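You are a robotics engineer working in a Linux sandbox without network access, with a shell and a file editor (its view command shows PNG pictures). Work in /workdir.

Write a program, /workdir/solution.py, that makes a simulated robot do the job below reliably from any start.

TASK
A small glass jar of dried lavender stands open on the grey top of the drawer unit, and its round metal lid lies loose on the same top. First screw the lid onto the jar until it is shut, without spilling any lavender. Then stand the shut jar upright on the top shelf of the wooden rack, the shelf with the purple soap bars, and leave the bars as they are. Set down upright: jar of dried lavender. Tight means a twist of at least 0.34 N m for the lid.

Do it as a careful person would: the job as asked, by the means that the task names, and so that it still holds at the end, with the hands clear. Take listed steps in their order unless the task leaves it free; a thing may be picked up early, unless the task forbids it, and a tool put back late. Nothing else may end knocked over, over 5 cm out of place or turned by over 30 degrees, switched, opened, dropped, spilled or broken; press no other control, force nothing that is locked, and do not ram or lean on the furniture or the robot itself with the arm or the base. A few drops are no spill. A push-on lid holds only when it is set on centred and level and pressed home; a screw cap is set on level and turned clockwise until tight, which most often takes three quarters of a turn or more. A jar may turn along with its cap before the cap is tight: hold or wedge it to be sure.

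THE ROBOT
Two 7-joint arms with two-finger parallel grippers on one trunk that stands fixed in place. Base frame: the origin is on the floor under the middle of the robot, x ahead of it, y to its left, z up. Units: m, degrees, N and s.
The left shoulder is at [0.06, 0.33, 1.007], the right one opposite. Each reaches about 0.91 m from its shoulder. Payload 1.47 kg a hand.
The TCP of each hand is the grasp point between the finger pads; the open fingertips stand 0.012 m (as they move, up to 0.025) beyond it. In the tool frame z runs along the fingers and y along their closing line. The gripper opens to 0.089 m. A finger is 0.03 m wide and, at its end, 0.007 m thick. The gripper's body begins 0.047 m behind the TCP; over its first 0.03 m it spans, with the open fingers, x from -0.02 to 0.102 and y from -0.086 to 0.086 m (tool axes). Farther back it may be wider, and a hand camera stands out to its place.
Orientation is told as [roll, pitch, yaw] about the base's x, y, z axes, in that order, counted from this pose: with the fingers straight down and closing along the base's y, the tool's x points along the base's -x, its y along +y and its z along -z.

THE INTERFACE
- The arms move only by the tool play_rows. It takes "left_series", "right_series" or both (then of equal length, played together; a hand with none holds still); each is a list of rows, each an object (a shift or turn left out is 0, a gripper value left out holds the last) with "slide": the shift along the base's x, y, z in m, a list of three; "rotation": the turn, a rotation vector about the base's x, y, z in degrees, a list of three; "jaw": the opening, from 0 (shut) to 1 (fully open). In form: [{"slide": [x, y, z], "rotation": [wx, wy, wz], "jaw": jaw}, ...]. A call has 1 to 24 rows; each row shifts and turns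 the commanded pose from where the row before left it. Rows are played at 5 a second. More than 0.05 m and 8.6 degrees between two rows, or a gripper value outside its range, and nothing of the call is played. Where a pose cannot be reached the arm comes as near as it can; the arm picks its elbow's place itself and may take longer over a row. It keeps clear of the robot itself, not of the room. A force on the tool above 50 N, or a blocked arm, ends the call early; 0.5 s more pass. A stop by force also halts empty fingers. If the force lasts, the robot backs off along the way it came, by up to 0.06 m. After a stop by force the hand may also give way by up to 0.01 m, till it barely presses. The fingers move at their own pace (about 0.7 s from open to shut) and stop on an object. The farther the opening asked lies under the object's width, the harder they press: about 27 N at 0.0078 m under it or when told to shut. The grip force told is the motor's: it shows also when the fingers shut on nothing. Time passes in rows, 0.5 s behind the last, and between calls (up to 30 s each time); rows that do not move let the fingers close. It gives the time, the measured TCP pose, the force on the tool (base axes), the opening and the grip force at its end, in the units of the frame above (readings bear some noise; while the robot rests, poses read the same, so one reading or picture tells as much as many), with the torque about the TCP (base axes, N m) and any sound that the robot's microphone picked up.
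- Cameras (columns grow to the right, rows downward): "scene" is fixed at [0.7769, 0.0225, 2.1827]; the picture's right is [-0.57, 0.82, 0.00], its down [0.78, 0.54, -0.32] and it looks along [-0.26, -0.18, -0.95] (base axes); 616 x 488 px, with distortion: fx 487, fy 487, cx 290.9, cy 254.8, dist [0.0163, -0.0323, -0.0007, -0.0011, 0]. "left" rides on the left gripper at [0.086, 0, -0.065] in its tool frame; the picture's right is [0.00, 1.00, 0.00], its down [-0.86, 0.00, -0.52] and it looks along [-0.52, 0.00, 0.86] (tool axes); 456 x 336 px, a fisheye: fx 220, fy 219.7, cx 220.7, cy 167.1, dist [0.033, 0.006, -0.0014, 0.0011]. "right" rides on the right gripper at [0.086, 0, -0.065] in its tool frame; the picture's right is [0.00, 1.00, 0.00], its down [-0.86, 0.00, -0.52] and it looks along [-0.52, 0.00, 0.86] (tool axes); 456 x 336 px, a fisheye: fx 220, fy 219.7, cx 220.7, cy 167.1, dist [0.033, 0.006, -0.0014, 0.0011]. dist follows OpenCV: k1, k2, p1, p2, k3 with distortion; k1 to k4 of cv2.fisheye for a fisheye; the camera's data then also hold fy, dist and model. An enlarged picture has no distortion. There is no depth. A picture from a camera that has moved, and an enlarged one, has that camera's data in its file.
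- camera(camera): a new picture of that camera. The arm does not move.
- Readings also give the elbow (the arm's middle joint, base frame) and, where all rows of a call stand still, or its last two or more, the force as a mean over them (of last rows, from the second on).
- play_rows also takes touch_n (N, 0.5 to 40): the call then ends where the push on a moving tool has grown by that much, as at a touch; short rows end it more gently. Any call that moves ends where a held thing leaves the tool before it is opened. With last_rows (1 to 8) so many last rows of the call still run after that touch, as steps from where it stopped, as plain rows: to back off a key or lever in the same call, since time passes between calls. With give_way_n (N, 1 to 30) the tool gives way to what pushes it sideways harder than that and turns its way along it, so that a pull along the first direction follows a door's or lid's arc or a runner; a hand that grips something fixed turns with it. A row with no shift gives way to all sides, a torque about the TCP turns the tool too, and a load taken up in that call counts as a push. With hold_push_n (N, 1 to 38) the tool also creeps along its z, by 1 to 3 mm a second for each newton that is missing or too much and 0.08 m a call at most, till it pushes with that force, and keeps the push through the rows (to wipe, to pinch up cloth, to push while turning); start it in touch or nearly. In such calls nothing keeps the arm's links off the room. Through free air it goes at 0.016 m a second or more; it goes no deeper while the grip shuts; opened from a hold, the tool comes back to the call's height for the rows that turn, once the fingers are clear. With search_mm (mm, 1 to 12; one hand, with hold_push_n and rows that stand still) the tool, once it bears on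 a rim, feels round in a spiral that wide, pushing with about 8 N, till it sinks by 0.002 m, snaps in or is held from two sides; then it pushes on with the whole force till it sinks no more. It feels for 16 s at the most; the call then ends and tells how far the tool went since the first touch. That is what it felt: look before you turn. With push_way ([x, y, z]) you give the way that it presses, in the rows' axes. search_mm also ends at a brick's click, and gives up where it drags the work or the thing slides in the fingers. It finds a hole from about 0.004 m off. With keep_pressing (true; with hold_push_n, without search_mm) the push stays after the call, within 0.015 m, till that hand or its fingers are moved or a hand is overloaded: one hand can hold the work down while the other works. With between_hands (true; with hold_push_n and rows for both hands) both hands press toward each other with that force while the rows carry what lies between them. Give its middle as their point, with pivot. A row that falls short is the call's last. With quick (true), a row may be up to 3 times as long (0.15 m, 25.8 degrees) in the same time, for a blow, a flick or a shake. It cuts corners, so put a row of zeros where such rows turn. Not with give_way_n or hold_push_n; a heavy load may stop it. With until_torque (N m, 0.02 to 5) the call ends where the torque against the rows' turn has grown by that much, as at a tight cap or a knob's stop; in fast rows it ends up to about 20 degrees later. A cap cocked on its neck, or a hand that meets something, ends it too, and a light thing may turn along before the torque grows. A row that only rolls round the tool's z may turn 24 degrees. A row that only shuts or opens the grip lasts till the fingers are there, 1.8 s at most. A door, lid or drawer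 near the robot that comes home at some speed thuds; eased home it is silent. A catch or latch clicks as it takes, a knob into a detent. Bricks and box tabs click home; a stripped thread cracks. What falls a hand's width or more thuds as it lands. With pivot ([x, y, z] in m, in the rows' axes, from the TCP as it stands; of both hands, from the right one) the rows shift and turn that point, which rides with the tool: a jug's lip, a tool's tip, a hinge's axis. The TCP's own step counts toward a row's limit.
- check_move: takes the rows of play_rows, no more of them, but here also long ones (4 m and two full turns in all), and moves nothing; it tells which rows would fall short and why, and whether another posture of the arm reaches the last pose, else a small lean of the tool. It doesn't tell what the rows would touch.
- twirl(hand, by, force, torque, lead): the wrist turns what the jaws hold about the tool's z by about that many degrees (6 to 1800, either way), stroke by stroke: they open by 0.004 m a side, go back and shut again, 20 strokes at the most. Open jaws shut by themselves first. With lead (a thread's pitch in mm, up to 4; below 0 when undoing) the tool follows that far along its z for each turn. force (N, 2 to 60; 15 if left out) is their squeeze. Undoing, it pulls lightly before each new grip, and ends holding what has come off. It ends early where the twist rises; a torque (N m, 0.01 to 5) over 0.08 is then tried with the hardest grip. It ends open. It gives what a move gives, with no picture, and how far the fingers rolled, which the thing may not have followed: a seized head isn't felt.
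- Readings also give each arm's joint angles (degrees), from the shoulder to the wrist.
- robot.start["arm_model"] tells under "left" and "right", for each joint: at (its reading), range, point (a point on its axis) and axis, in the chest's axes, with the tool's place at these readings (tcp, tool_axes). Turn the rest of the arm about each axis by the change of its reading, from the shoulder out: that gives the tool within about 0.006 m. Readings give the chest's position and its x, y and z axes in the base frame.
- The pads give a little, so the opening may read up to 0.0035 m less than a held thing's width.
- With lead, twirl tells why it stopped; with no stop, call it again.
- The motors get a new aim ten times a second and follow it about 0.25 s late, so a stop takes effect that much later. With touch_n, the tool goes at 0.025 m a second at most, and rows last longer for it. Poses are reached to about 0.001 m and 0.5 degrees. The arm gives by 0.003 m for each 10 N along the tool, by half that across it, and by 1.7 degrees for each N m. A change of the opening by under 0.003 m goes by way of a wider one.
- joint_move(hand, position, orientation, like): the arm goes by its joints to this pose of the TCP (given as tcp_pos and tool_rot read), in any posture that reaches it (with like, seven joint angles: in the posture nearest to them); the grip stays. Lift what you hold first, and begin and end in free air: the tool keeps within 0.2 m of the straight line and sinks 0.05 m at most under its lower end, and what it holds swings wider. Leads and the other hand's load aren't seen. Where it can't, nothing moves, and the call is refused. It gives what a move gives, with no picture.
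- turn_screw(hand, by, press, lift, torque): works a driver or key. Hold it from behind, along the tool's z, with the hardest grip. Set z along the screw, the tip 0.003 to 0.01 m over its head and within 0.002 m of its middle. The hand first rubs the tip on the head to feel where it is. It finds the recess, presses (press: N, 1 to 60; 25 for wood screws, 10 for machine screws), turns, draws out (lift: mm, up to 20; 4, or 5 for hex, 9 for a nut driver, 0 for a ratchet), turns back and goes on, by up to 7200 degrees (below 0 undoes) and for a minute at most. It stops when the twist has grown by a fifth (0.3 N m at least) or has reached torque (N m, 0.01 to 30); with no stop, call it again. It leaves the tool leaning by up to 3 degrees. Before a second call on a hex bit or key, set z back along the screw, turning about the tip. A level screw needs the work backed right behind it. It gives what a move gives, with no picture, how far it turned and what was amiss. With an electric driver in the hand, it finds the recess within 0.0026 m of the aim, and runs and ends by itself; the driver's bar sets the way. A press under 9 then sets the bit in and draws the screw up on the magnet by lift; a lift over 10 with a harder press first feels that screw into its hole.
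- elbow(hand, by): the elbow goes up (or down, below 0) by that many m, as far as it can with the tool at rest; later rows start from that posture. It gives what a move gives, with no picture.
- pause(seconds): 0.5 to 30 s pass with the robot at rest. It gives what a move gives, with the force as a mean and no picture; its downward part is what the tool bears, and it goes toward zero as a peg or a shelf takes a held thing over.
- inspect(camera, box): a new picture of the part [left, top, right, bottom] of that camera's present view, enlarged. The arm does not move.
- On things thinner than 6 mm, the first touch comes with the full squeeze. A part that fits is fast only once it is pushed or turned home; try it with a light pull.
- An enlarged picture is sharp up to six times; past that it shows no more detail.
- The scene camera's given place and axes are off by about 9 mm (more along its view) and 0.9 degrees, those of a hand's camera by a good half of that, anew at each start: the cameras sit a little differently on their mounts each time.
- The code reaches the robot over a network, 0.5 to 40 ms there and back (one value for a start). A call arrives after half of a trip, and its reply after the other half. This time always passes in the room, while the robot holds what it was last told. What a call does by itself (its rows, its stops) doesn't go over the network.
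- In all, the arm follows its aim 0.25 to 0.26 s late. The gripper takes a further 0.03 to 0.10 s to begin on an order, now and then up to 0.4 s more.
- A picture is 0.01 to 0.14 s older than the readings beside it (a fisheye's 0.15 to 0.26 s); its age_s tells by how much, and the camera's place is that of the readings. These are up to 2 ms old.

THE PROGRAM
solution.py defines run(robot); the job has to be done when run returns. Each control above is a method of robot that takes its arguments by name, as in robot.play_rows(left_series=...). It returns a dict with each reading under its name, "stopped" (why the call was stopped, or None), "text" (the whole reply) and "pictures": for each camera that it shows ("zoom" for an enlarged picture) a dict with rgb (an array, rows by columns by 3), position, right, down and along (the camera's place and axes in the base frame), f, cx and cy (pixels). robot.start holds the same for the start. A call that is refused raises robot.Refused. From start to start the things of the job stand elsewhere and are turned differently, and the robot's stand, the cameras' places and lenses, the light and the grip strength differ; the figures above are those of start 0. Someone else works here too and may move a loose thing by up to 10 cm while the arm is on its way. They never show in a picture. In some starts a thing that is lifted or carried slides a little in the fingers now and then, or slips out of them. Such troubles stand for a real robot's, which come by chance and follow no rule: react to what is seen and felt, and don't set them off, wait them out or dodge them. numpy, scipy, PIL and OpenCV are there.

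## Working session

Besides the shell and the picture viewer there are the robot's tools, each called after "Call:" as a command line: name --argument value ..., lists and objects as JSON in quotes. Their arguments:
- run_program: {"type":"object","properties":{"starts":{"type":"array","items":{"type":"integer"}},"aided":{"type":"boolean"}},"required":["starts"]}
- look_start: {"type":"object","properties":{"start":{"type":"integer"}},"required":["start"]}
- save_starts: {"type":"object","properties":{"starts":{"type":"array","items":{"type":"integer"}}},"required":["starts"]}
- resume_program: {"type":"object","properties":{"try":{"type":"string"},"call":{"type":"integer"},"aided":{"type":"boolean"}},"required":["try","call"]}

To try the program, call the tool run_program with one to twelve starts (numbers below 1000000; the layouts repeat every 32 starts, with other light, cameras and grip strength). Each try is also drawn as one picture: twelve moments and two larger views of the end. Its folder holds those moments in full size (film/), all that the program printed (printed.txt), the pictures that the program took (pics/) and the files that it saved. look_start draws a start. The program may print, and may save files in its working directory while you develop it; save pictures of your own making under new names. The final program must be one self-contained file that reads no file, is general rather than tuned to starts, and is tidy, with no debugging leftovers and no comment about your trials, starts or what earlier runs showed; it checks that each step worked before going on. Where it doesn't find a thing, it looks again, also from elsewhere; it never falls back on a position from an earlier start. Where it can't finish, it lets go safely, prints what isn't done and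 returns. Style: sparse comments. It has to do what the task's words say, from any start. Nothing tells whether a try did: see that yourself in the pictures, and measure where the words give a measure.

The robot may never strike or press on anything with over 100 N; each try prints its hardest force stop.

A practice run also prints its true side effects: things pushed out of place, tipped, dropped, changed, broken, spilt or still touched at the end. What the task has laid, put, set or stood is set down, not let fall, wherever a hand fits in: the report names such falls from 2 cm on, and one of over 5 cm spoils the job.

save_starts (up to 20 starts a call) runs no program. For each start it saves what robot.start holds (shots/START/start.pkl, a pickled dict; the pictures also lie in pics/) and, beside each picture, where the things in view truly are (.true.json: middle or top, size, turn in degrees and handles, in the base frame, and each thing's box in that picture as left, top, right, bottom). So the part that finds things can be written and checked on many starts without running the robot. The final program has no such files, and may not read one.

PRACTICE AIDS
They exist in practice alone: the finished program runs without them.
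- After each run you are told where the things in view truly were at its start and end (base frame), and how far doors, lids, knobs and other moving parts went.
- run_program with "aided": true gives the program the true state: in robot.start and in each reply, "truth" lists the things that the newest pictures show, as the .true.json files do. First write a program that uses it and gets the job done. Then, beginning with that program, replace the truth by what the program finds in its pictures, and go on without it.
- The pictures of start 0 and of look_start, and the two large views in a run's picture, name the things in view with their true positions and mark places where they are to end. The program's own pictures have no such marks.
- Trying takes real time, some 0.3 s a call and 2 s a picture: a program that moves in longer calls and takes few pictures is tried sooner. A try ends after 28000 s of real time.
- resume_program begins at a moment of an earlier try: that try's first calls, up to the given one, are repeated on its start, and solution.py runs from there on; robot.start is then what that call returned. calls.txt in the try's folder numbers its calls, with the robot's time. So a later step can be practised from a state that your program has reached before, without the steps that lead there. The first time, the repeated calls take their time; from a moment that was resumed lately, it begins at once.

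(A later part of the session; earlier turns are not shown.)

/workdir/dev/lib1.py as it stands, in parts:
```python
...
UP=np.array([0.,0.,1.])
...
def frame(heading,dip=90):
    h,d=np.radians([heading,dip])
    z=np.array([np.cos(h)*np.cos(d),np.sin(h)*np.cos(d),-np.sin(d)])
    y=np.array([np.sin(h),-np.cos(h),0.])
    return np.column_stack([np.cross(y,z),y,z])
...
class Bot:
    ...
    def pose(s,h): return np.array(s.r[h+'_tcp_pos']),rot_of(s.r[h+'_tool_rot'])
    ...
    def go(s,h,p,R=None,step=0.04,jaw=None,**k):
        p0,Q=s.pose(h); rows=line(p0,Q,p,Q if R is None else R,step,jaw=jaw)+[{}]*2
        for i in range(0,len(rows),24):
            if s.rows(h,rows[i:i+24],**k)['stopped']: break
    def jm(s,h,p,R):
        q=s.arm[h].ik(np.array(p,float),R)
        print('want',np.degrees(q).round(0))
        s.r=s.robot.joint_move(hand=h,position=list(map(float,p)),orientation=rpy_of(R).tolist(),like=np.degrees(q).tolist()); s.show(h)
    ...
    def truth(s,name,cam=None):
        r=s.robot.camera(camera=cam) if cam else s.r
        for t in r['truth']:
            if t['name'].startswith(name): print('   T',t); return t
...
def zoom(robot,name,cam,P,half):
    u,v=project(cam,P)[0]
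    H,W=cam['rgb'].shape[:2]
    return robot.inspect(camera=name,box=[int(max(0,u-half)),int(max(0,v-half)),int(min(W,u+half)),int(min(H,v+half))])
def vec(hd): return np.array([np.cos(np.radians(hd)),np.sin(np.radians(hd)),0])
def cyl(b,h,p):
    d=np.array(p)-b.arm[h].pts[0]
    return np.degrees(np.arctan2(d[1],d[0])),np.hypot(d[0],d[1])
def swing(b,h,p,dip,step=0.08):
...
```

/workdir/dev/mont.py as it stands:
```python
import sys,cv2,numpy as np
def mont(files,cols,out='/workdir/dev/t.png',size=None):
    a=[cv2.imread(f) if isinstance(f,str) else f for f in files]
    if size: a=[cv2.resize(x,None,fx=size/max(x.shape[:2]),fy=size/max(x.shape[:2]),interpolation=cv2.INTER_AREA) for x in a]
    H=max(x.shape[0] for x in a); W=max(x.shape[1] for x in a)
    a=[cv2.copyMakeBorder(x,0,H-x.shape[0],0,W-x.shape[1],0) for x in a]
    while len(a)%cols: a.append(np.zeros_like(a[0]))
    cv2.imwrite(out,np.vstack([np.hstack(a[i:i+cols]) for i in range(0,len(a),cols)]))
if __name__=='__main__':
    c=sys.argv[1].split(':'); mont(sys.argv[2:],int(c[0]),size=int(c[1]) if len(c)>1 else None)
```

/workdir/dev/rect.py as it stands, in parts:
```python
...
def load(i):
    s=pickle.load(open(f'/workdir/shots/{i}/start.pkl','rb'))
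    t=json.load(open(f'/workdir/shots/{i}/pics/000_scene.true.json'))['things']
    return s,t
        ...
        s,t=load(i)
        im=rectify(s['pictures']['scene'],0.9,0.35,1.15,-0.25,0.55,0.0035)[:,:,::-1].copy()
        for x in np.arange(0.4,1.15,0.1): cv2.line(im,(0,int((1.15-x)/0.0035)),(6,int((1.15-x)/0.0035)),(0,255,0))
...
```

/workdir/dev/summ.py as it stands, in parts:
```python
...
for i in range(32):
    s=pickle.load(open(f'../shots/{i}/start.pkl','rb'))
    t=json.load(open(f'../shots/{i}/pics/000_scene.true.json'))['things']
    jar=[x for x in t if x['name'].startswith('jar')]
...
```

Call:
resume_program --try "runs/009_start9" --call 29 --aided true

```text
start 9: the program ran to its end; ended at 113 s after 44 calls; force stops 0; side effects: lavender jar is still touched; lavender jar/cap is still touched; picture: runs/011_start9/film.png
truly, at the start (base frame, m): jar of lavender middle [0.451, 0.181, 0.946], turned 88.0 degrees; top shelf of the curing rack top [0.69, -0.325, 1.25], turned -90.0 degrees; lavender soap bar middle [0.502, -0.36, 1.281], turned -95.0 degrees; lavender soap bar middle [0.573, -0.361, 1.281], turned -90.0 degrees; charcoal swirl soap bar middle [0.506, -0.358, 1.031], turned -91.0 degrees; charcoal swirl soap bar middle [0.5, -0.247, 1.031], turned -92.0 degrees; charcoal swirl soap bar middle [0.58, -0.36, 1.031], turned -85.0 degrees; charcoal swirl soap bar middle [0.572, -0.247, 1.031], turned -84.0 degrees; lavender soap bar middle [0.647, -0.254, 1.281], turned -95.0 degrees; round charcoal soap middle [0.49, 0.336, 0.912], turned -20.0 degrees; round charcoal soap middle [0.49, 0.42, 0.912], turned -90.0 degrees; charcoal swirl soap bar middle [0.649, -0.254, 1.031], turned -87.0 degrees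; round charcoal soap middle [0.57, 0.328, 0.912], turned 120.0 degrees; lavender soap bar middle [0.73, -0.36, 1.281], turned -90.0 degrees; round charcoal soap middle [0.57, 0.412, 0.912], turned 50.0 degrees; lavender soap bar middle [0.726, -0.253, 1.281], turned -93.0 degrees
truly, at the end (base frame, m): jar of lavender middle [0.452, 0.18, 0.947], turned 89.0 degrees; top shelf of the curing rack top [0.69, -0.325, 1.25], turned -90.0 degrees; lid middle [0.452, 0.179, 1.013], turned -26.0 degrees; round charcoal soap middle [0.49, 0.336, 0.912], turned -20.0 degrees; round charcoal soap middle [0.57, 0.328, 0.912], turned 120.0 degrees; pen middle [0.47, -0.03, 0.905], turned -20.0 degrees; round charcoal soap middle [0.49, 0.42, 0.912], turned -90.0 degrees; top base unit drawer middle [0.637, 0.17, 0.779], slid to 0.0 (shut 0.0, open 0.475); round charcoal soap middle [0.57, 0.412, 0.912], turned 50.0 degrees; rubber stamp middle [0.62, -0.04, 0.939], turned -90.0 degrees; pad of batch records middle [0.71, 0.33, 0.904], turned -90.0 degrees; second base unit drawer middle [0.637, 0.17, 0.635], slid to 0.0 (shut 0.0, open 0.475); ladle middle [0.51, 0.57, 0.944], turned 0.0 degrees; charcoal swirl soap bar middle [0.5, -0.247, 1.031], turned -92.0 degrees; ink pad middle [0.87, 0.03, 0.908], turned -90.0 degrees; charcoal swirl soap bar middle [0.572, -0.247, 1.031], turned -84.0 degrees
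truly, parts that move: top base unit drawer slides from 0 (shut) to 475 (open) mm: 0 at the start, 0 to 0 on the way, 0 at the end; second base unit drawer slides from 0 (shut) to 475 (open) mm: 0 at the start, 0 to 0 on the way, 0 at the end
455, 0.181, 1.009] 9 [0.996, 1.023] -24.0 jar [0.451, 0.181, 0.947] 0 []
touch tcp [0.4546, 0.1815, 1.0164] F [0.6, -0.6, 1.0] [0.04, 0.0, 0.03] lid [0.455, 0.181, 1.005] 9 [0.991, 1.018] -24.0 jar [0.451, 0.181, 0.947] 0 []
push tcp [0.4547, 0.1812, 1.0147] F [-0.97, -0.13, 4.34] [0.09, 0.07, 0.01] lid [0.455, 0.181, 1.003] 5 [0.992, 1.014] -25.0 jar [0.451, 0.181, 0.947] 0 []
search tcp [0.451, 0.1799, 0.9985] F [-0.2, 0.06, 6.85] [-0.01, 0.0, -0.02] lid [0.451, 0.18, 0.992] 0 [0.984, 1.0] -27.0 jar [0.451, 0.18, 0.947] 0 ['the left tool went since the first touch: [-0.0037, -0.001, -0.0161]']
lift tcp [0.4514, 0.1802, 1.0195] F [0.07, -0.22, -0.07] [0.0, 0.01, 0.0] lid [0.451, 0.181, 1.013] 0 [1.005, 1.021] -27.0 jar [0.451, 0.18, 0.947] 0 []
off [-0.0007  0.0029  0.    ]
above tcp [0.4504, 0.1836, 1.0219] F [0.08, -0.13, 0.08] [0.0, -0.01, 0.0] lid [0.45, 0.184, 1.016] 2 [1.006, 1.025] -26.0 jar [0.451, 0.18, 0.947] 0 []
touch tcp [0.4502, 0.1828, 1.0079] F [0.3, -0.3, 0.2] [-0.01, -0.02, -0.05] lid [0.45, 0.183, 1.002] 2 [0.992, 1.011] -26.0 jar [0.451, 0.18, 0.947] 0 []
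push tcp [0.4507, 0.1829, 1.0068] F [-0.91, 0.09, 4.62] [-0.14, 0.02, -0.02] lid [0.451, 0.183, 1.001] 0 [0.993, 1.008] -26.0 jar [0.451, 0.18, 0.947] 0 []
search tcp [0.4499, 0.1822, 1.0009] F [0.1, 0.48, 6.95] [0.0, 0.02, 0.01] lid [0.45, 0.182, 0.995] 11 [0.98, 1.01] -25.0 jar [0.451, 0.18, 0.947] 0 ['the left tool went since the first touch: [-0.0008, -0.0008, -0.0058]']
lift tcp [0.4498, 0.1819, 1.0208] F [0.11, 0.0, -0.04] [-0.03, -0.02, -0.01] lid [0.45, 0.182, 1.015] 11 [1.0, 1.03] -25.0 jar [0.451, 0.18, 0.947] 0 []
off [ 0.0004 -0.002  -0.    ]
above tcp [0.4516, 0.1786, 1.0222] F [-0.26, 0.01, -0.18] [-0.01, 0.04, -0.01] lid [0.451, 0.179, 1.017] 11 [1.002, 1.031] -26.0 jar [0.451, 0.181, 0.947] 0 []
touch tcp [0.452, 0.1783, 1.0108] F [-0.7, -0.1, 0.7] [0.02, -0.05, 0.0] lid [0.452, 0.178, 1.005] 10 [0.991, 1.02] -26.0 jar [0.451, 0.18, 0.947] 0 []
push tcp [0.4527, 0.178, 1.0089] F [-0.3, -0.21, 4.64] [0.14, 0.04, -0.01] lid [0.453, 0.178, 1.004] 7 [0.991, 1.016] -26.0 jar [0.451, 0.181, 0.946] 0 []
search tcp [0.4519, 0.1793, 0.998] F [-0.1, -0.72, 6.48] [-0.05, -0.02, -0.02] lid [0.452, 0.18, 0.993] 4 [0.983, 1.004] -26.0 jar [0.451, 0.18, 0.947] 0 ['the left tool went since the first touch: [-0.0008, 0.0013, -0.0111]']
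lift tcp [0.4524, 0.1788, 1.018] F [0.18, 0.12, -0.17] [0.01, 0.03, 0.0] lid [0.452, 0.179, 1.013] 4 [1.003, 1.024] -26.0 jar [0.452, 0.18, 0.947] 0 []
```

```bash
cd /workdir; cut -c1-420 $(ls -d runs/* | tail -1)/printed.txt | sed 's/np.float64//g'
```

```text
off [-0.0013  0.0059  0.    ]
above tcp [0.4492, 0.1864, 1.0224] F [-0.36, 0.08, 0.33] [0.02, -0.01, 0.0] lid [0.449, 0.187, 1.009] 0 [1.001, 1.017] -22.0 jar [0.451, 0.181, 0.946] 0 []
touch tcp [0.449, 0.187, 1.0137] F [0.1, -0.2, 0.7] [0.02, 0.02, -0.05] lid [0.449, 0.187, 1.0] 0 [0.993, 1.008] -22.0 jar [0.451, 0.181, 0.946] 0 []
push tcp [0.4495, 0.1862, 1.0134] F [-0.58, 0.58, 4.92] [-0.07, -0.01, 0.02] lid [0.449, 0.187, 1.0] 1 [0.992, 1.008] -23.0 jar [0.451, 0.181, 0.946] 0 []
search tcp [0.4486, 0.1893, 1.0101] F [-0.72, -0.54, 7.74] [-0.1, -0.12, 0.02] lid [0.449, 0.189, 0.998] 9 [0.984, 1.012] -26.0 jar [0.452, 0.182, 0.947] 0 ['the left tool went since the first touch: [-0.0009, 0.003, -0.0035]']
lift tcp [0.4484, 0.1914, 1.0255] F [-0.08, 0.42, -0.02] [0.0, 0.0, -0.01] lid [0.448, 0.191, 1.013] 9 [1.0, 1.027] -26.0 jar [0.451, 0.181, 0.947] 0 []
off [0.0039 0.0009 0.    ]
above tcp [0.4554, 0.1816, 1.0214] F [0.14, 0.2, -0.3] [0.01, -0.03, -0.03] lid [0.455, 0.181, 1.009] 9 [0.996, 1.023] -24.0 jar [0.451, 0.181, 0.947] 0 []
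touch tcp [0.4546, 0.1815, 1.0164] F [0.6, -0.6, 1.0] [0.04, 0.0, 0.03] lid [0.455, 0.181, 1.005] 9 [0.991, 1.018] -24.0 jar [0.451, 0.181, 0.947] 0 []
push tcp [0.4547, 0.1812, 1.0147] F [-0.97, -0.13, 4.34] [0.09, 0.07, 0.01] lid [0.455, 0.181, 1.003] 5 [0.992, 1.014] -25.0 jar [0.451, 0.181, 0.947] 0 []
search tcp [0.451, 0.1799, 0.9985] F [-0.2, 0.06, 6.85] [-0.01, 0.0, -0.02] lid [0.451, 0.18, 0.992] 0 [0.984, 1.0] -27.0 jar [0.451, 0.18, 0.947] 0 ['the left tool went since the first touch: [-0.0037, -0.001, -0.0161]']
lift tcp [0.4514, 0.1802, 1.0195] F [0.07, -0.22, -0.07] [0.0, 0.01, 0.0] lid [0.451, 0.181, 1.013] 0 [1.005, 1.021] -27.0 jar [0.451, 0.18, 0.947] 0 []
off [-0.0007  0.0029  0.    ]
above tcp [0.4504, 0.1836, 1.0219] F [0.08, -0.13, 0.08] [0.0, -0.01, 0.0] lid [0.45, 0.184, 1.016] 2 [1.006, 1.025] -26.0 jar [0.451, 0.18, 0.947] 0 []
touch tcp [0.4502, 0.1828, 1.0079] F [0.3, -0.3, 0.2] [-0.01, -0.02, -0.05] lid [0.45, 0.183, 1.002] 2 [0.992, 1.011] -26.0 jar [0.451, 0.18, 0.947] 0 []
push tcp [0.4507, 0.1829, 1.0068] F [-0.91, 0.09, 4.62] [-0.14, 0.02, -0.02] lid [0.451, 0.183, 1.001] 0 [0.993, 1.008] -26.0 jar [0.451, 0.18, 0.947] 0 []
search tcp [0.4499, 0.1822, 1.0009] F [0.1, 0.48, 6.95] [0.0, 0.02, 0.01] lid [0.45, 0.182, 0.995] 11 [0.98, 1.01] -25.0 jar [0.451, 0.18, 0.947] 0 ['the left tool went since the first touch: [-0.0008, -0.0008, -0.0058]']
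lift tcp [0.4498, 0.1819, 1.0208] F [0.11, 0.0, -0.04] [-0.03, -0.02, -0.01] lid [0.45, 0.182, 1.015] 11 [1.0, 1.03] -25.0 jar [0.451, 0.18, 0.947] 0 []
off [ 0.0004 -0.002  -0.    ]
above tcp [0.4516, 0.1786, 1.0222] F [-0.26, 0.01, -0.18] [-0.01, 0.04, -0.01] lid [0.451, 0.179, 1.017] 11 [1.002, 1.031] -26.0 jar [0.451, 0.181, 0.947] 0 []
touch tcp [0.452, 0.1783, 1.0108] F [-0.7, -0.1, 0.7] [0.02, -0.05, 0.0] lid [0.452, 0.178, 1.005] 10 [0.991, 1.02] -26.0 jar [0.451, 0.18, 0.947] 0 []
push tcp [0.4527, 0.178, 1.0089] F [-0.3, -0.21, 4.64] [0.14, 0.04, -0.01] lid [0.453, 0.178, 1.004] 7 [0.991, 1.016] -26.0 jar [0.451, 0.181, 0.946] 0 []
search tcp [0.4519, 0.1793, 0.998] F [-0.1, -0.72, 6.48] [-0.05, -0.02, -0.02] lid [0.452, 0.18, 0.993] 4 [0.983, 1.004] -26.0 jar [0.451, 0.18, 0.947] 0 ['the left tool went since the first touch: [-0.0008, 0.0013, -0.0111]']
lift tcp [0.4524, 0.1788, 1.018] F [0.18, 0.12, -0.17] [0.01, 0.03, 0.0] lid [0.452, 0.179, 1.013] 4 [1.003, 1.024] -26.0 jar [0.452, 0.18, 0.947] 0 []
```

Call:
save_starts --starts '[32,35,37,39,40,42,43,45,46,48,50,52,53,54,58,59,69,98,116,133]'

```text
shots/32: start.pkl, pics/000_scene.true.json, pics/000_right.true.json, pics/000_left.true.json
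shots/35: start.pkl, pics/000_scene.true.json, pics/000_right.true.json, pics/000_left.true.json
shots/37: start.pkl, pics/000_scene.true.json, pics/000_right.true.json, pics/000_left.true.json
shots/39: start.pkl, pics/000_scene.true.json, pics/000_right.true.json, pics/000_left.true.json
shots/40: start.pkl, pics/000_scene.true.json, pics/000_right.true.json, pics/000_left.true.json
shots/42: start.pkl, pics/000_scene.true.json, pics/000_right.true.json, pics/000_left.true.json
shots/43: start.pkl, pics/000_scene.true.json, pics/000_right.true.json, pics/000_left.true.json
shots/45: start.pkl, pics/000_scene.true.json, pics/000_right.true.json, pics/000_left.true.json
shots/46: start.pkl, pics/000_scene.true.json, pics/000_right.true.json, pics/000_left.true.json
shots/48: start.pkl, pics/000_scene.true.json, pics/000_right.true.json, pics/000_left.true.json
shots/50: start.pkl, pics/000_scene.true.json, pics/000_right.true.json, pics/000_left.true.json
shots/52: start.pkl, pics/000_scene.true.json, pics/000_right.true.json, pics/000_left.true.json
shots/53: start.pkl, pics/000_scene.true.json, pics/000_right.true.json, pics/000_left.true.json
shots/54: start.pkl, pics/000_scene.true.json, pics/000_right.true.json, pics/000_left.true.json
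shots/58: start.pkl, pics/000_scene.true.json, pics/000_right.true.json, pics/000_left.true.json
shots/59: start.pkl, pics/000_scene.true.json, pics/000_right.true.json, pics/000_left.true.json
shots/69: start.pkl, pics/000_scene.true.json, pics/000_right.true.json, pics/000_left.true.json
shots/98: start.pkl, pics/000_scene.true.json, pics/000_right.true.json, pics/000_left.true.json
shots/116: start.pkl, pics/000_scene.true.json, pics/000_right.true.json, pics/000_left.true.json
shots/133: start.pkl, pics/000_scene.true.json, pics/000_right.true.json, pics/000_left.true.json
```

```bash
cd /workdir/dev; cat > vis.py <<'E'
import cv2
import numpy as np
from scipy import ndimage

TABLE_Z = 0.90
JAR_R, JAR_H, RIM_R = 0.034, 0.093, 0.0265
LID_R, LID_H = 0.029, 0.015


def project(cam, points):
    rel = np.atleast_2d(points) - cam['position']
    x, y, z = (rel @ np.asarray(cam[k]) for k in ('right', 'down', 'along'))
    if cam.get('model') == 'fisheye':
        r = np.maximum(np.hypot(x, y), 1e-9)
        angle = np.arctan2(r, z)
        scale = angle * np.polyval([*cam['dist'][::-1], 1], angle ** 2) / r
        a, b = x * scale, y * scale
    else:
        a, b = x / np.maximum(z, 1e-3), y / np.maximum(z, 1e-3)
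        if cam.get('model'):
            k1, k2, p1, p2, k3 = cam['dist']
            r2 = np.minimum(a * a + b * b, 1.5)
            gain = np.polyval([k3, k2, k1, 1], r2)
            a, b = (a * gain + 2 * p1 * a * b + p2 * (r2 + 2 * a * a),
                    b * gain + p1 * (r2 + 2 * b * b) + 2 * p2 * a * b)
    return np.column_stack([cam['cx'] + cam['f'] * a, cam['cy'] + cam.get('fy', cam['f']) * b])


class Plan:
    """A picture redrawn on a level plane: rows run along x, columns along y."""

    def __init__(self, cam, centre, half, z, cell):
        self.cell = cell
        self.origin = np.asarray(centre[:2], float) - half
        steps = np.arange(0, 2 * half + cell / 2, cell)
        self.x, self.y = np.meshgrid(self.origin[0] + steps, self.origin[1] + steps, indexing='ij')
        points = np.column_stack([self.x.ravel(), self.y.ravel(), np.full(self.x.size, z)])
        u, v = project(cam, points).astype(np.float32).T.reshape(2, *self.x.shape)
        rows, columns = cam['rgb'].shape[:2]
        self.seen = (u > 1) & (v > 1) & (u < columns - 2) & (v < rows - 2)
        rgb = cv2.remap(np.asarray(cam['rgb'], np.float32), u, v, cv2.INTER_LINEAR,
                        borderMode=cv2.BORDER_REPLICATE)
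        self.rgb = rgb
        log = np.log(rgb + 12)
        self.light = log.mean(axis=2)
        self.red = log[..., 0] - log[..., 1]
        self.blue = log[..., 2] - log[..., 1]

    def balance(self, where):
        for channel in (self.light, self.red, self.blue):
            channel -= np.median(channel[where & self.seen])

    def place(self, index):
        return self.origin + self.cell * np.asarray(index, float)

    def at(self, layer, points):
        index = (np.atleast_2d(points)[:, :2] - self.origin) / self.cell
        return ndimage.map_coordinates(layer, index.T, order=1, mode='nearest')

    def mean_over(self, layer, radius):
        size = 2 * int(round(radius / self.cell)) + 1
        disc = cv2.getStructuringElement(cv2.MORPH_ELLIPSE, (size, size)).astype(np.float32)
        return cv2.filter2D(layer.astype(np.float32), -1, disc / disc.sum())

    def slopes(self, blur):
        layers = np.stack([self.light, 1.5 * self.red, 1.5 * self.blue])
        return [ndimage.gaussian_filter(layers, (0, blur / self.cell, blur / self.cell), order)
                for order in ((0, 1, 0), (0, 0, 1))]

    def violet(self):
        red, blue = (ndimage.gaussian_filter(c, 1.0) for c in (self.red, self.blue))
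        return (blue > 0.13) & (red > -0.05 * blue) & (red < blue) & self.seen

    def peaks(self, score, least, apart, count=3):
        score, found = score.copy(), []
        while len(found) < count and score.max() > least:
            found.append((self.place(np.unravel_index(score.argmax(), score.shape)), score.max()))
            score[np.hypot(self.x - found[-1][0][0], self.y - found[-1][0][1]) < apart] = 0
        return found


def ring_score(plan, radius, blur, slack):
    along_x, along_y = plan.slopes(blur)
    size = 2 * int(round(slack / plan.cell)) + 1
    rays = []
    for angle in np.arange(12) * np.pi / 12:
        c, s = np.cos(angle), np.sin(angle)
        across = np.linalg.norm(c * along_x + s * along_y, axis=0)
        along = np.linalg.norm(c * along_y - s * along_x, axis=0)
        edge = ndimage.maximum_filter(np.maximum(across - along, 0), size)
        for sign in (1, -1):
            rays.append(np.roll(edge, np.rint(np.array([c, s]) * sign * radius / plan.cell).astype(int), (0, 1)))
    return np.quantile(rays, 0.25, axis=0) * blur / plan.cell


def table_plan(cam, z):
    plan = Plan(cam, (0.72, 0.16), 0.40, z, 0.002)
    plan.balance((abs(plan.x - 0.70) < 0.10) & (abs(plan.y - 0.08) < 0.16))
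    plan.seen &= plan.y > -0.15
    return plan


def spot_lids(cam, z):
    plan = table_plan(cam, z)
    light = plan.mean_over(plan.light, 0.02)
    mottle = np.sqrt(np.maximum(plan.mean_over(plan.light ** 2, 0.02) - light ** 2, 0))
    plain = (light > -0.6) & (mottle < 0.12) & (plan.mean_over(plan.blue, 0.02) < 0.05) & plan.seen
    return plan.peaks(ring_score(plan, LID_R, 0.002, 0.002) * plain, 0.004, 0.04)


def spot_jars(cam):
    plan = table_plan(cam, TABLE_Z + 0.05)
    return plan.peaks(plan.mean_over(plan.violet() & (plan.light < -0.25), 0.02), 0.03, 0.06)


def free_top(cam):
    plan = table_plan(cam, TABLE_Z)
    along_x, along_y = plan.slopes(0.003)
    smooth = (np.sqrt((along_x ** 2 + along_y ** 2).sum(axis=0)) < 0.028) & plan.seen & (plan.light > -0.6)
    smooth = ndimage.binary_opening(smooth, iterations=5)
    labels, _ = ndimage.label(smooth)
    middle = labels[(abs(plan.x - 0.70) < 0.10) & (abs(plan.y - 0.08) < 0.16) & smooth]
    free = labels == np.bincount(middle).argmax()
    columns = free.any(axis=0) & (plan.y[0] > -0.05) & (plan.y[0] < 0.25)
    edge = np.quantile(plan.x[free.argmax(axis=0)[columns], 0], 0.3)
    return plan, free, edge
E
cat > tv.py <<'E'
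from vis import *
import pickle,json,os,time
from mont import mont
ims=[]
for i in sorted(map(int,os.listdir('../shots'))):
    s=pickle.load(open(f'../shots/{i}/start.pkl','rb')); t=json.load(open(f'../shots/{i}/pics/000_scene.true.json'))['things']
    cam=s['pictures']['scene']; jar=[x for x in t if x['name'].startswith('jar')][0]['centre']; dx=[x for x in t if 'shelf' in x['name']][0]['top'][0]-0.69
    t0=time.time();L=spot_lids(cam,0.915); J=spot_jars(cam); plan,free,edge=free_top(cam)
    e=J[0][0]-jar[:2]
    print(i,'lid',[(tuple(float(x) for x in (p-e-[dx,0]).round(3)) if k==0 else '',round(float(v),3)) for k,(p,v) in enumerate(L)],'jar',(e*1000).round(),[round(float(v),2) for p,v in J],'edge',round(edge-dx,3),round(edge-dx-e[0],3))
    im=plan.rgb.astype(np.uint8)[:,:,::-1].copy(); im[free,1]=im[free,1]//2+110
    for c,l in (((0,0,255),L),((255,0,0),J)):
        for p,v in l[:1]: cv2.circle(im,tuple(((p-plan.origin)/plan.cell).astype(int)[::-1].tolist()),15,c,2)
    im=im[::-1,::-1].copy(); cv2.putText(im,str(i),(8,30),0,1,(0,0,255),2); ims.append(im)
print(time.time()-t0)
mont(ims[:32],8,size=220); mont(ims[32:],8,'t2.png',size=220)
E
python3 tv.py
```

```text
0 lid [((0.574, -0.01), 0.062), ('', 0.051), ('', 0.029)] jar [2. 6.] [1.0] edge 0.416 0.414
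1 lid [((0.572, 0.069), 0.083), ('', 0.046), ('', 0.016)] jar [  2. -15.] [1.0] edge 0.414 0.412
2 lid [((0.566, 0.082), 0.093), ('', 0.053), ('', 0.044)] jar [12. 24.] [0.86] edge 0.414 0.402
3 lid [((0.596, 0.023), 0.097), ('', 0.017), ('', 0.015)] jar [ 6. 23.] [1.0] edge 0.412 0.406
4 lid [((0.57, 0.077), 0.093), ('', 0.02), ('', 0.012)] jar [8. 9.] [0.96] edge 0.42 0.412
5 lid [((0.574, 0.063), 0.068), ('', 0.044), ('', 0.041)] jar [ 12. -11.] [0.73] edge 0.426 0.414
6 lid [((0.574, 0.088), 0.074), ('', 0.036), ('', 0.021)] jar [ -2. -16.] [1.0] edge 0.412 0.414
7 lid [((0.572, 0.081), 0.074), ('', 0.023), ('', 0.02)] jar [  2. -13.] [1.0] edge 0.412 0.41
8 lid [((0.569, 0.076), 0.068), ('', 0.044), ('', 0.029)] jar [-11. -16.] [0.77] edge 0.396 0.407
9 lid [((0.571, 0.059), 0.083), ('', 0.033), ('', 0.012)] jar [-19.  -1.] [0.95] edge 0.392 0.411
10 lid [((0.602, 0.028), 0.091), ('', 0.051), ('', 0.044)] jar [-20. -14.] [1.0] edge 0.388 0.408
11 lid [((0.568, 0.051), 0.052), ('', 0.037), ('', 0.037)] jar [-16.  -3.] [0.53] edge 0.39 0.406
12 lid [((0.573, 0.001), 0.065), ('', 0.039), ('', 0.019)] jar [-33.  21.] [0.83] edge 0.376 0.409
13 lid [((0.568, 0.068), 0.114), ('', 0.032), ('', 0.028)] jar [ 4. -8.] [0.9] edge 0.408 0.404
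14 lid [((0.574, 0.057), 0.064), ('', 0.044), ('', 0.044)] jar [-38. -19.] [0.47] edge 0.374 0.412
15 lid [((0.569, 0.078), 0.063), ('', 0.058), ('', 0.046)] jar [-21.  -4.] [0.93] edge 0.386 0.407
16 lid [((0.572, 0.07), 0.072), ('', 0.048), ('', 0.037)] jar [-18. -28.] [0.98] edge 0.392 0.41
17 lid [((0.573, -0.004), 0.083), ('', 0.047), ('', 0.032)] jar [ -1. -12.] [1.0] edge 0.412 0.413
18 lid [((0.557, 0.031), 0.068), ('', 0.031), ('', 0.021)] jar [-21.   5.] [0.95] edge 0.39 0.411
19 lid [((0.572, -0.0), 0.055), ('', 0.044), ('', 0.03)] jar [ 0. 26.] [0.9] edge 0.408 0.408
20 lid [((0.566, -0.016), 0.111), ('', 0.045), ('', 0.028)] jar [4. 6.] [0.87] edge 0.406 0.402
21 lid [((0.575, 0.08), 0.076), ('', 0.05), ('', 0.039)] jar [ 1. 12.] [0.59] edge 0.412 0.411
22 lid [((0.573, 0.067), 0.081), ('', 0.058), ('', 0.057)] jar [11. 27.] [0.72] edge 0.422 0.411
23 lid [((0.568, 0.086), 0.101), ('', 0.037), ('', 0.036)] jar [-0. -8.] [0.95] edge 0.4 0.4
24 lid [((0.606, 0.025), 0.09), ('', 0.064), ('', 0.035)] jar [-8. 15.] [0.84] edge 0.4 0.408
25 lid [((0.572, 0.067), 0.085), ('', 0.033), ('', 0.016)] jar [ 4. 11.] [0.97] edge 0.416 0.412
26 lid [((0.573, 0.088), 0.082), ('', 0.013), ('', 0.01)] jar [-5.  6.] [0.94] edge 0.408 0.413
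27 lid [((0.574, 0.086), 0.062), ('', 0.041), ('', 0.034)] jar [  0. -20.] [1.0] edge 0.412 0.412
28 lid [((0.597, 0.027), 0.08), ('', 0.043), ('', 0.038)] jar [7. 5.] [0.96] edge 0.418 0.411
29 lid [((0.569, 0.077), 0.077), ('', 0.053), ('', 0.026)] jar [ 9. -9.] [0.87] edge 0.414 0.405
30 lid [((0.572, -0.005), 0.068), ('', 0.049), ('', 0.034)] jar [-8.  1.] [1.0] edge 0.402 0.41
31 lid [((0.604, 0.025), 0.066), ('', 0.043), ('', 0.01)] jar [-24. -15.] [1.0] edge 0.379 0.403
32 lid [((1.036, -0.122), 0.065), ('', 0.06), ('', 0.034)] jar [ 2. 10.] [0.67] edge 0.412 0.41
35 lid [((0.6, 0.027), 0.087), ('', 0.046), ('', 0.031)] jar [-2. -1.] [0.8] edge 0.408 0.41
37 lid [((0.572, 0.063), 0.117), ('', 0.043), ('', 0.04)] jar [-10. -25.] [1.0] edge 0.398 0.408
39 lid [((0.57, 0.075), 0.078), ('', 0.036), ('', 0.035)] jar [  4. -11.] [1.0] edge 0.412 0.408
40 lid [((0.573, 0.082), 0.092), ('', 0.036), ('', 0.012)] jar [-27.   8.] [1.0] edge 0.384 0.411
42 lid [((0.6, 0.026), 0.094), ('', 0.063), ('', 0.028)] jar [-18.  12.] [0.97] edge 0.388 0.406
43 lid [((0.572, 0.043), 0.084), ('', 0.057), ('', 0.042)] jar [ -8. -11.] [0.89] edge 0.402 0.41
45 lid [((0.57, 0.064), 0.081), ('', 0.06), ('', 0.044)] jar [-18.   8.] [0.99] edge 0.384 0.402
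46 lid [((0.572, 0.053), 0.092), ('', 0.035), ('', 0.016)] jar [16. -1.] [0.95] edge 0.428 0.412
48 lid [((0.572, 0.07), 0.092), ('', 0.039), ('', 0.018)] jar [-4. 40.] [1.0] edge 0.402 0.406
50 lid [((0.559, 0.027), 0.065), ('', 0.059), ('', 0.043)] jar [-21. -11.] [0.95] edge 0.392 0.413
52 lid [((0.574, -0.014), 0.077), ('', 0.047), ('', 0.031)] jar [-4. -4.] [1.0] edge 0.406 0.41
53 lid [((0.571, 0.084), 0.081), ('', 0.058), ('', 0.045)] jar [ 1. 14.] [0.89] edge 0.403 0.402
54 lid [((0.573, 0.065), 0.074), ('', 0.065), ('', 0.032)] jar [19. -7.] [0.59] edge 0.432 0.413
58 lid [((0.573, 0.082), 0.059), ('', 0.014), ('', 0.012)] jar [-5.  4.] [0.86] edge 0.408 0.413
59 lid [((0.574, 0.082), 0.065), ('', 0.031), ('', 0.012)] jar [-6. -4.] [1.0] edge 0.404 0.41
69 lid [((0.572, 0.061), 0.066), ('', 0.036), ('', 0.031)] jar [-0. -5.] [0.85] edge 0.41 0.41
98 lid [((0.572, 0.082), 0.085), ('', 0.052), ('', 0.043)] jar [-22.   4.] [1.0] edge 0.386 0.408
116 lid [((0.714, 0.294), 0.057), ('', 0.05), ('', 0.042)] jar [-8.  4.] [0.78] edge 0.402 0.41
133 lid [((0.572, 0.063), 0.086), ('', 0.039), ('', 0.034)] jar [-16.  23.] [0.92] edge 0.394 0.41
0.34734487533569336
```

View /workdir/dev/t.png

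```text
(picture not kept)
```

```bash
cd /workdir/dev; python3 - <<'E'
s=open('vis.py').read()
a=s.index('def ring_score'); b=s.index('def table_plan')
s=s[:a]+'''def ring_score(plan, radius):
    """How well a bright disc of that radius stands out from its shadow, all the way round."""
    along_x, along_y = (slope[0] for slope in plan.slopes(0.0015))
    rays = []
    for angle in np.arange(24) * np.pi / 12:
        c, s = np.cos(angle), np.sin(angle)
        fall = -(c * along_x + s * along_y) - 1.5 * abs(c * along_y - s * along_x)
        shift = np.rint(-np.array([c, s]) * radius / plan.cell).astype(int)
        rays.append(np.roll(ndimage.maximum_filter(fall, 3), shift, (0, 1)))
    return np.sort(rays, axis=0)[2:12].mean(axis=0)


'''+s[b:]
s=s.replace("ring_score(plan, LID_R, 0.002, 0.002) * plain, 0.004","ring_score(plan, LID_R) * plain, 0.004")
open('vis.py','w').write(s)
E
python3 tv.py | sed 's/jar.*//' | awk '{printf "%s | ", $0} NR%2==0 {print ""}' | sed "s/('', //g; s/lid//g"
cd /workdir; cat dev/lib1.py > solution.py; cat >> solution.py <<'E'
import pickle
def run(robot):
    b=Bot(robot); b.show=lambda h:None
    jar=np.array(b.truth('jar')['centre']); out=[]
    b.jm('left',[0.33,0.33,1.23],frame(-90))
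    b.jm('left',[0.45,0.2,1.15],frame(-20))
    dx=b.truth('top shelf')['top'][0]-0.69
    b.go('left',[0.50+dx*0.6,0.1,1.07])
    lid=np.array(b.truth('lid','left')['centre'])
    for name,P,top,h in (('lid',lid,0.915,0.19),('jar',jar,0.993,0.12)):
        hd,r=cyl(b,'left',P)
        if r>0.69: continue
        for a in (-45,45):
            b.go('left',P*[1,1,0]-0.086*vec(hd+a)+(top+h-0.065)*UP+np.random.randn(3)*[0.002,0.002,0],frame(hd+a))
            r=robot.camera(camera='left'); cam=r['pictures']['left']; T=[t for t in r['truth'] if t['name'].startswith(name)][0]['centre']
            z=zoom(robot,'left',cam,[P[0],P[1],top],int(220*0.05/h))['pictures']['zoom']
            out.append((name,T,top,hd+a,cam,z,b.pose('left')))
    b.go('right',[0.31,-0.25,1.38])
    b.jm('right',[0.31,-0.25,1.38],frame(100))
    b.jm('right',[0.31,-0.25,1.38],frame(18))
    swing(b,'right',[0.42,-0.24,1.42],35)
    out.append(('rack',dx,robot.camera(camera='right')['pictures']['right']))
    swing(b,'right',[0.50+dx,-0.26,1.40],35)
    out.append(('rack',dx,robot.camera(camera='right')['pictures']['right']))
    pickle.dump(out,open('looks.pkl','wb'))
E
```

```text
0  [((0.574, -0.01), 0.08), 0.027), 0.019)]  | 1  [((0.574, 0.069), 0.098), 0.017), 0.016)]  | 
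2  [((0.568, 0.084), 0.11), 0.013), 0.01)]  | 3  [((0.596, 0.021), 0.113), 0.008), 0.005)]  | 
4  [((0.574, 0.079), 0.121), 0.012), 0.008)]  | 5  [((0.574, 0.061), 0.084), 0.025), 0.013)]  | 
6  [((0.574, 0.09), 0.092), 0.016), 0.015)]  | 7  [((0.572, 0.081), 0.093), 0.016), 0.009)]  | 
8  [((0.571, 0.078), 0.086), 0.024), 0.013)]  | 9  [((0.575, 0.057), 0.102), 0.011), 0.007)]  | 
10  [((0.602, 0.03), 0.103), 0.022), 0.008)]  | 11  [((0.568, 0.051), 0.058), 0.015), 0.014)]  | 
12  [((0.573, 0.001), 0.081), 0.02), 0.01)]  | 13  [((0.57, 0.066), 0.138), 0.02), 0.015)]  | 
14  [((0.574, 0.057), 0.07), 0.029), 0.013)]  | 15  [((0.571, 0.078), 0.07), 0.026), 0.023)]  | 
16  [((0.572, 0.07), 0.08), 0.02), 0.019)]  | 17  [((0.573, -0.002), 0.107), 0.029), 0.021)]  | 
18  [((0.559, 0.031), 0.082), 0.02), 0.017)]  | 19  [((0.57, -0.0), 0.061), 0.017), 0.015)]  | 
20  [((0.568, -0.016), 0.142), 0.015), 0.013)]  | 21  [((0.573, 0.084), 0.096), 0.037), 0.016)]  | 
22  [((0.571, 0.067), 0.1), 0.018), 0.009)]  | 23  [((0.568, 0.086), 0.121), 0.021), 0.017)]  | 
24  [((0.606, 0.025), 0.107), 0.019), 0.016)]  | 25  [((0.572, 0.067), 0.107), 0.014), 0.008)]  | 
26  [((0.573, 0.088), 0.094), 0.015), 0.009)]  | 27  [((0.574, 0.086), 0.072), 0.016), 0.012)]  | 
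28  [((0.597, 0.027), 0.097), 0.04), 0.021)]  | 29  [((0.567, 0.077), 0.087), 0.019), 0.018)]  | 
30  [((0.572, -0.005), 0.078), 0.023), 0.018)]  | 31  [((0.602, 0.023), 0.084), 0.023), 0.009)]  | 
32  [((0.574, -0.018), 0.071), 0.016), 0.015)]  | 35  [((0.6, 0.027), 0.1), 0.023), 0.021)]  | 
37  [((0.574, 0.063), 0.15), 0.036), 0.011)]  | 39  [((0.57, 0.075), 0.098), 0.024), 0.02)]  | 
40  [((0.573, 0.082), 0.122), 0.021), 0.008)]  | 42  [((0.6, 0.026), 0.115), 0.022), 0.008)]  | 
43  [((0.572, 0.043), 0.097), 0.029), 0.021)]  | 45  [((0.57, 0.064), 0.099), 0.025), 0.021)]  | 
46  [((0.572, 0.055), 0.11), 0.017), 0.016)]  | 48  [((0.57, 0.07), 0.112), 0.015), 0.008)]  | 
50  [((0.557, 0.027), 0.078), 0.019), 0.017)]  | 52  [((0.574, -0.016), 0.097), 0.035), 0.021)]  | 
53  [((0.571, 0.082), 0.091), 0.029), 0.02)]  | 54  [((0.573, 0.067), 0.088), 0.021), 0.019)]  | 
58  [((0.573, 0.084), 0.071), 0.014), 0.007)]  | 59  [((0.572, 0.082), 0.077), 0.015), 0.007)]  | 
69  [((0.572, 0.061), 0.075), 0.021), 0.012)]  | 98  [((0.574, 0.08), 0.098), 0.019), 0.018)]  | 
116  [((0.572, -0.02), 0.058), 0.024), 0.02)]  | 133  [((0.572, 0.061), 0.108), 0.019), 0.013)]  | 
0.29082345962524414 | 
```

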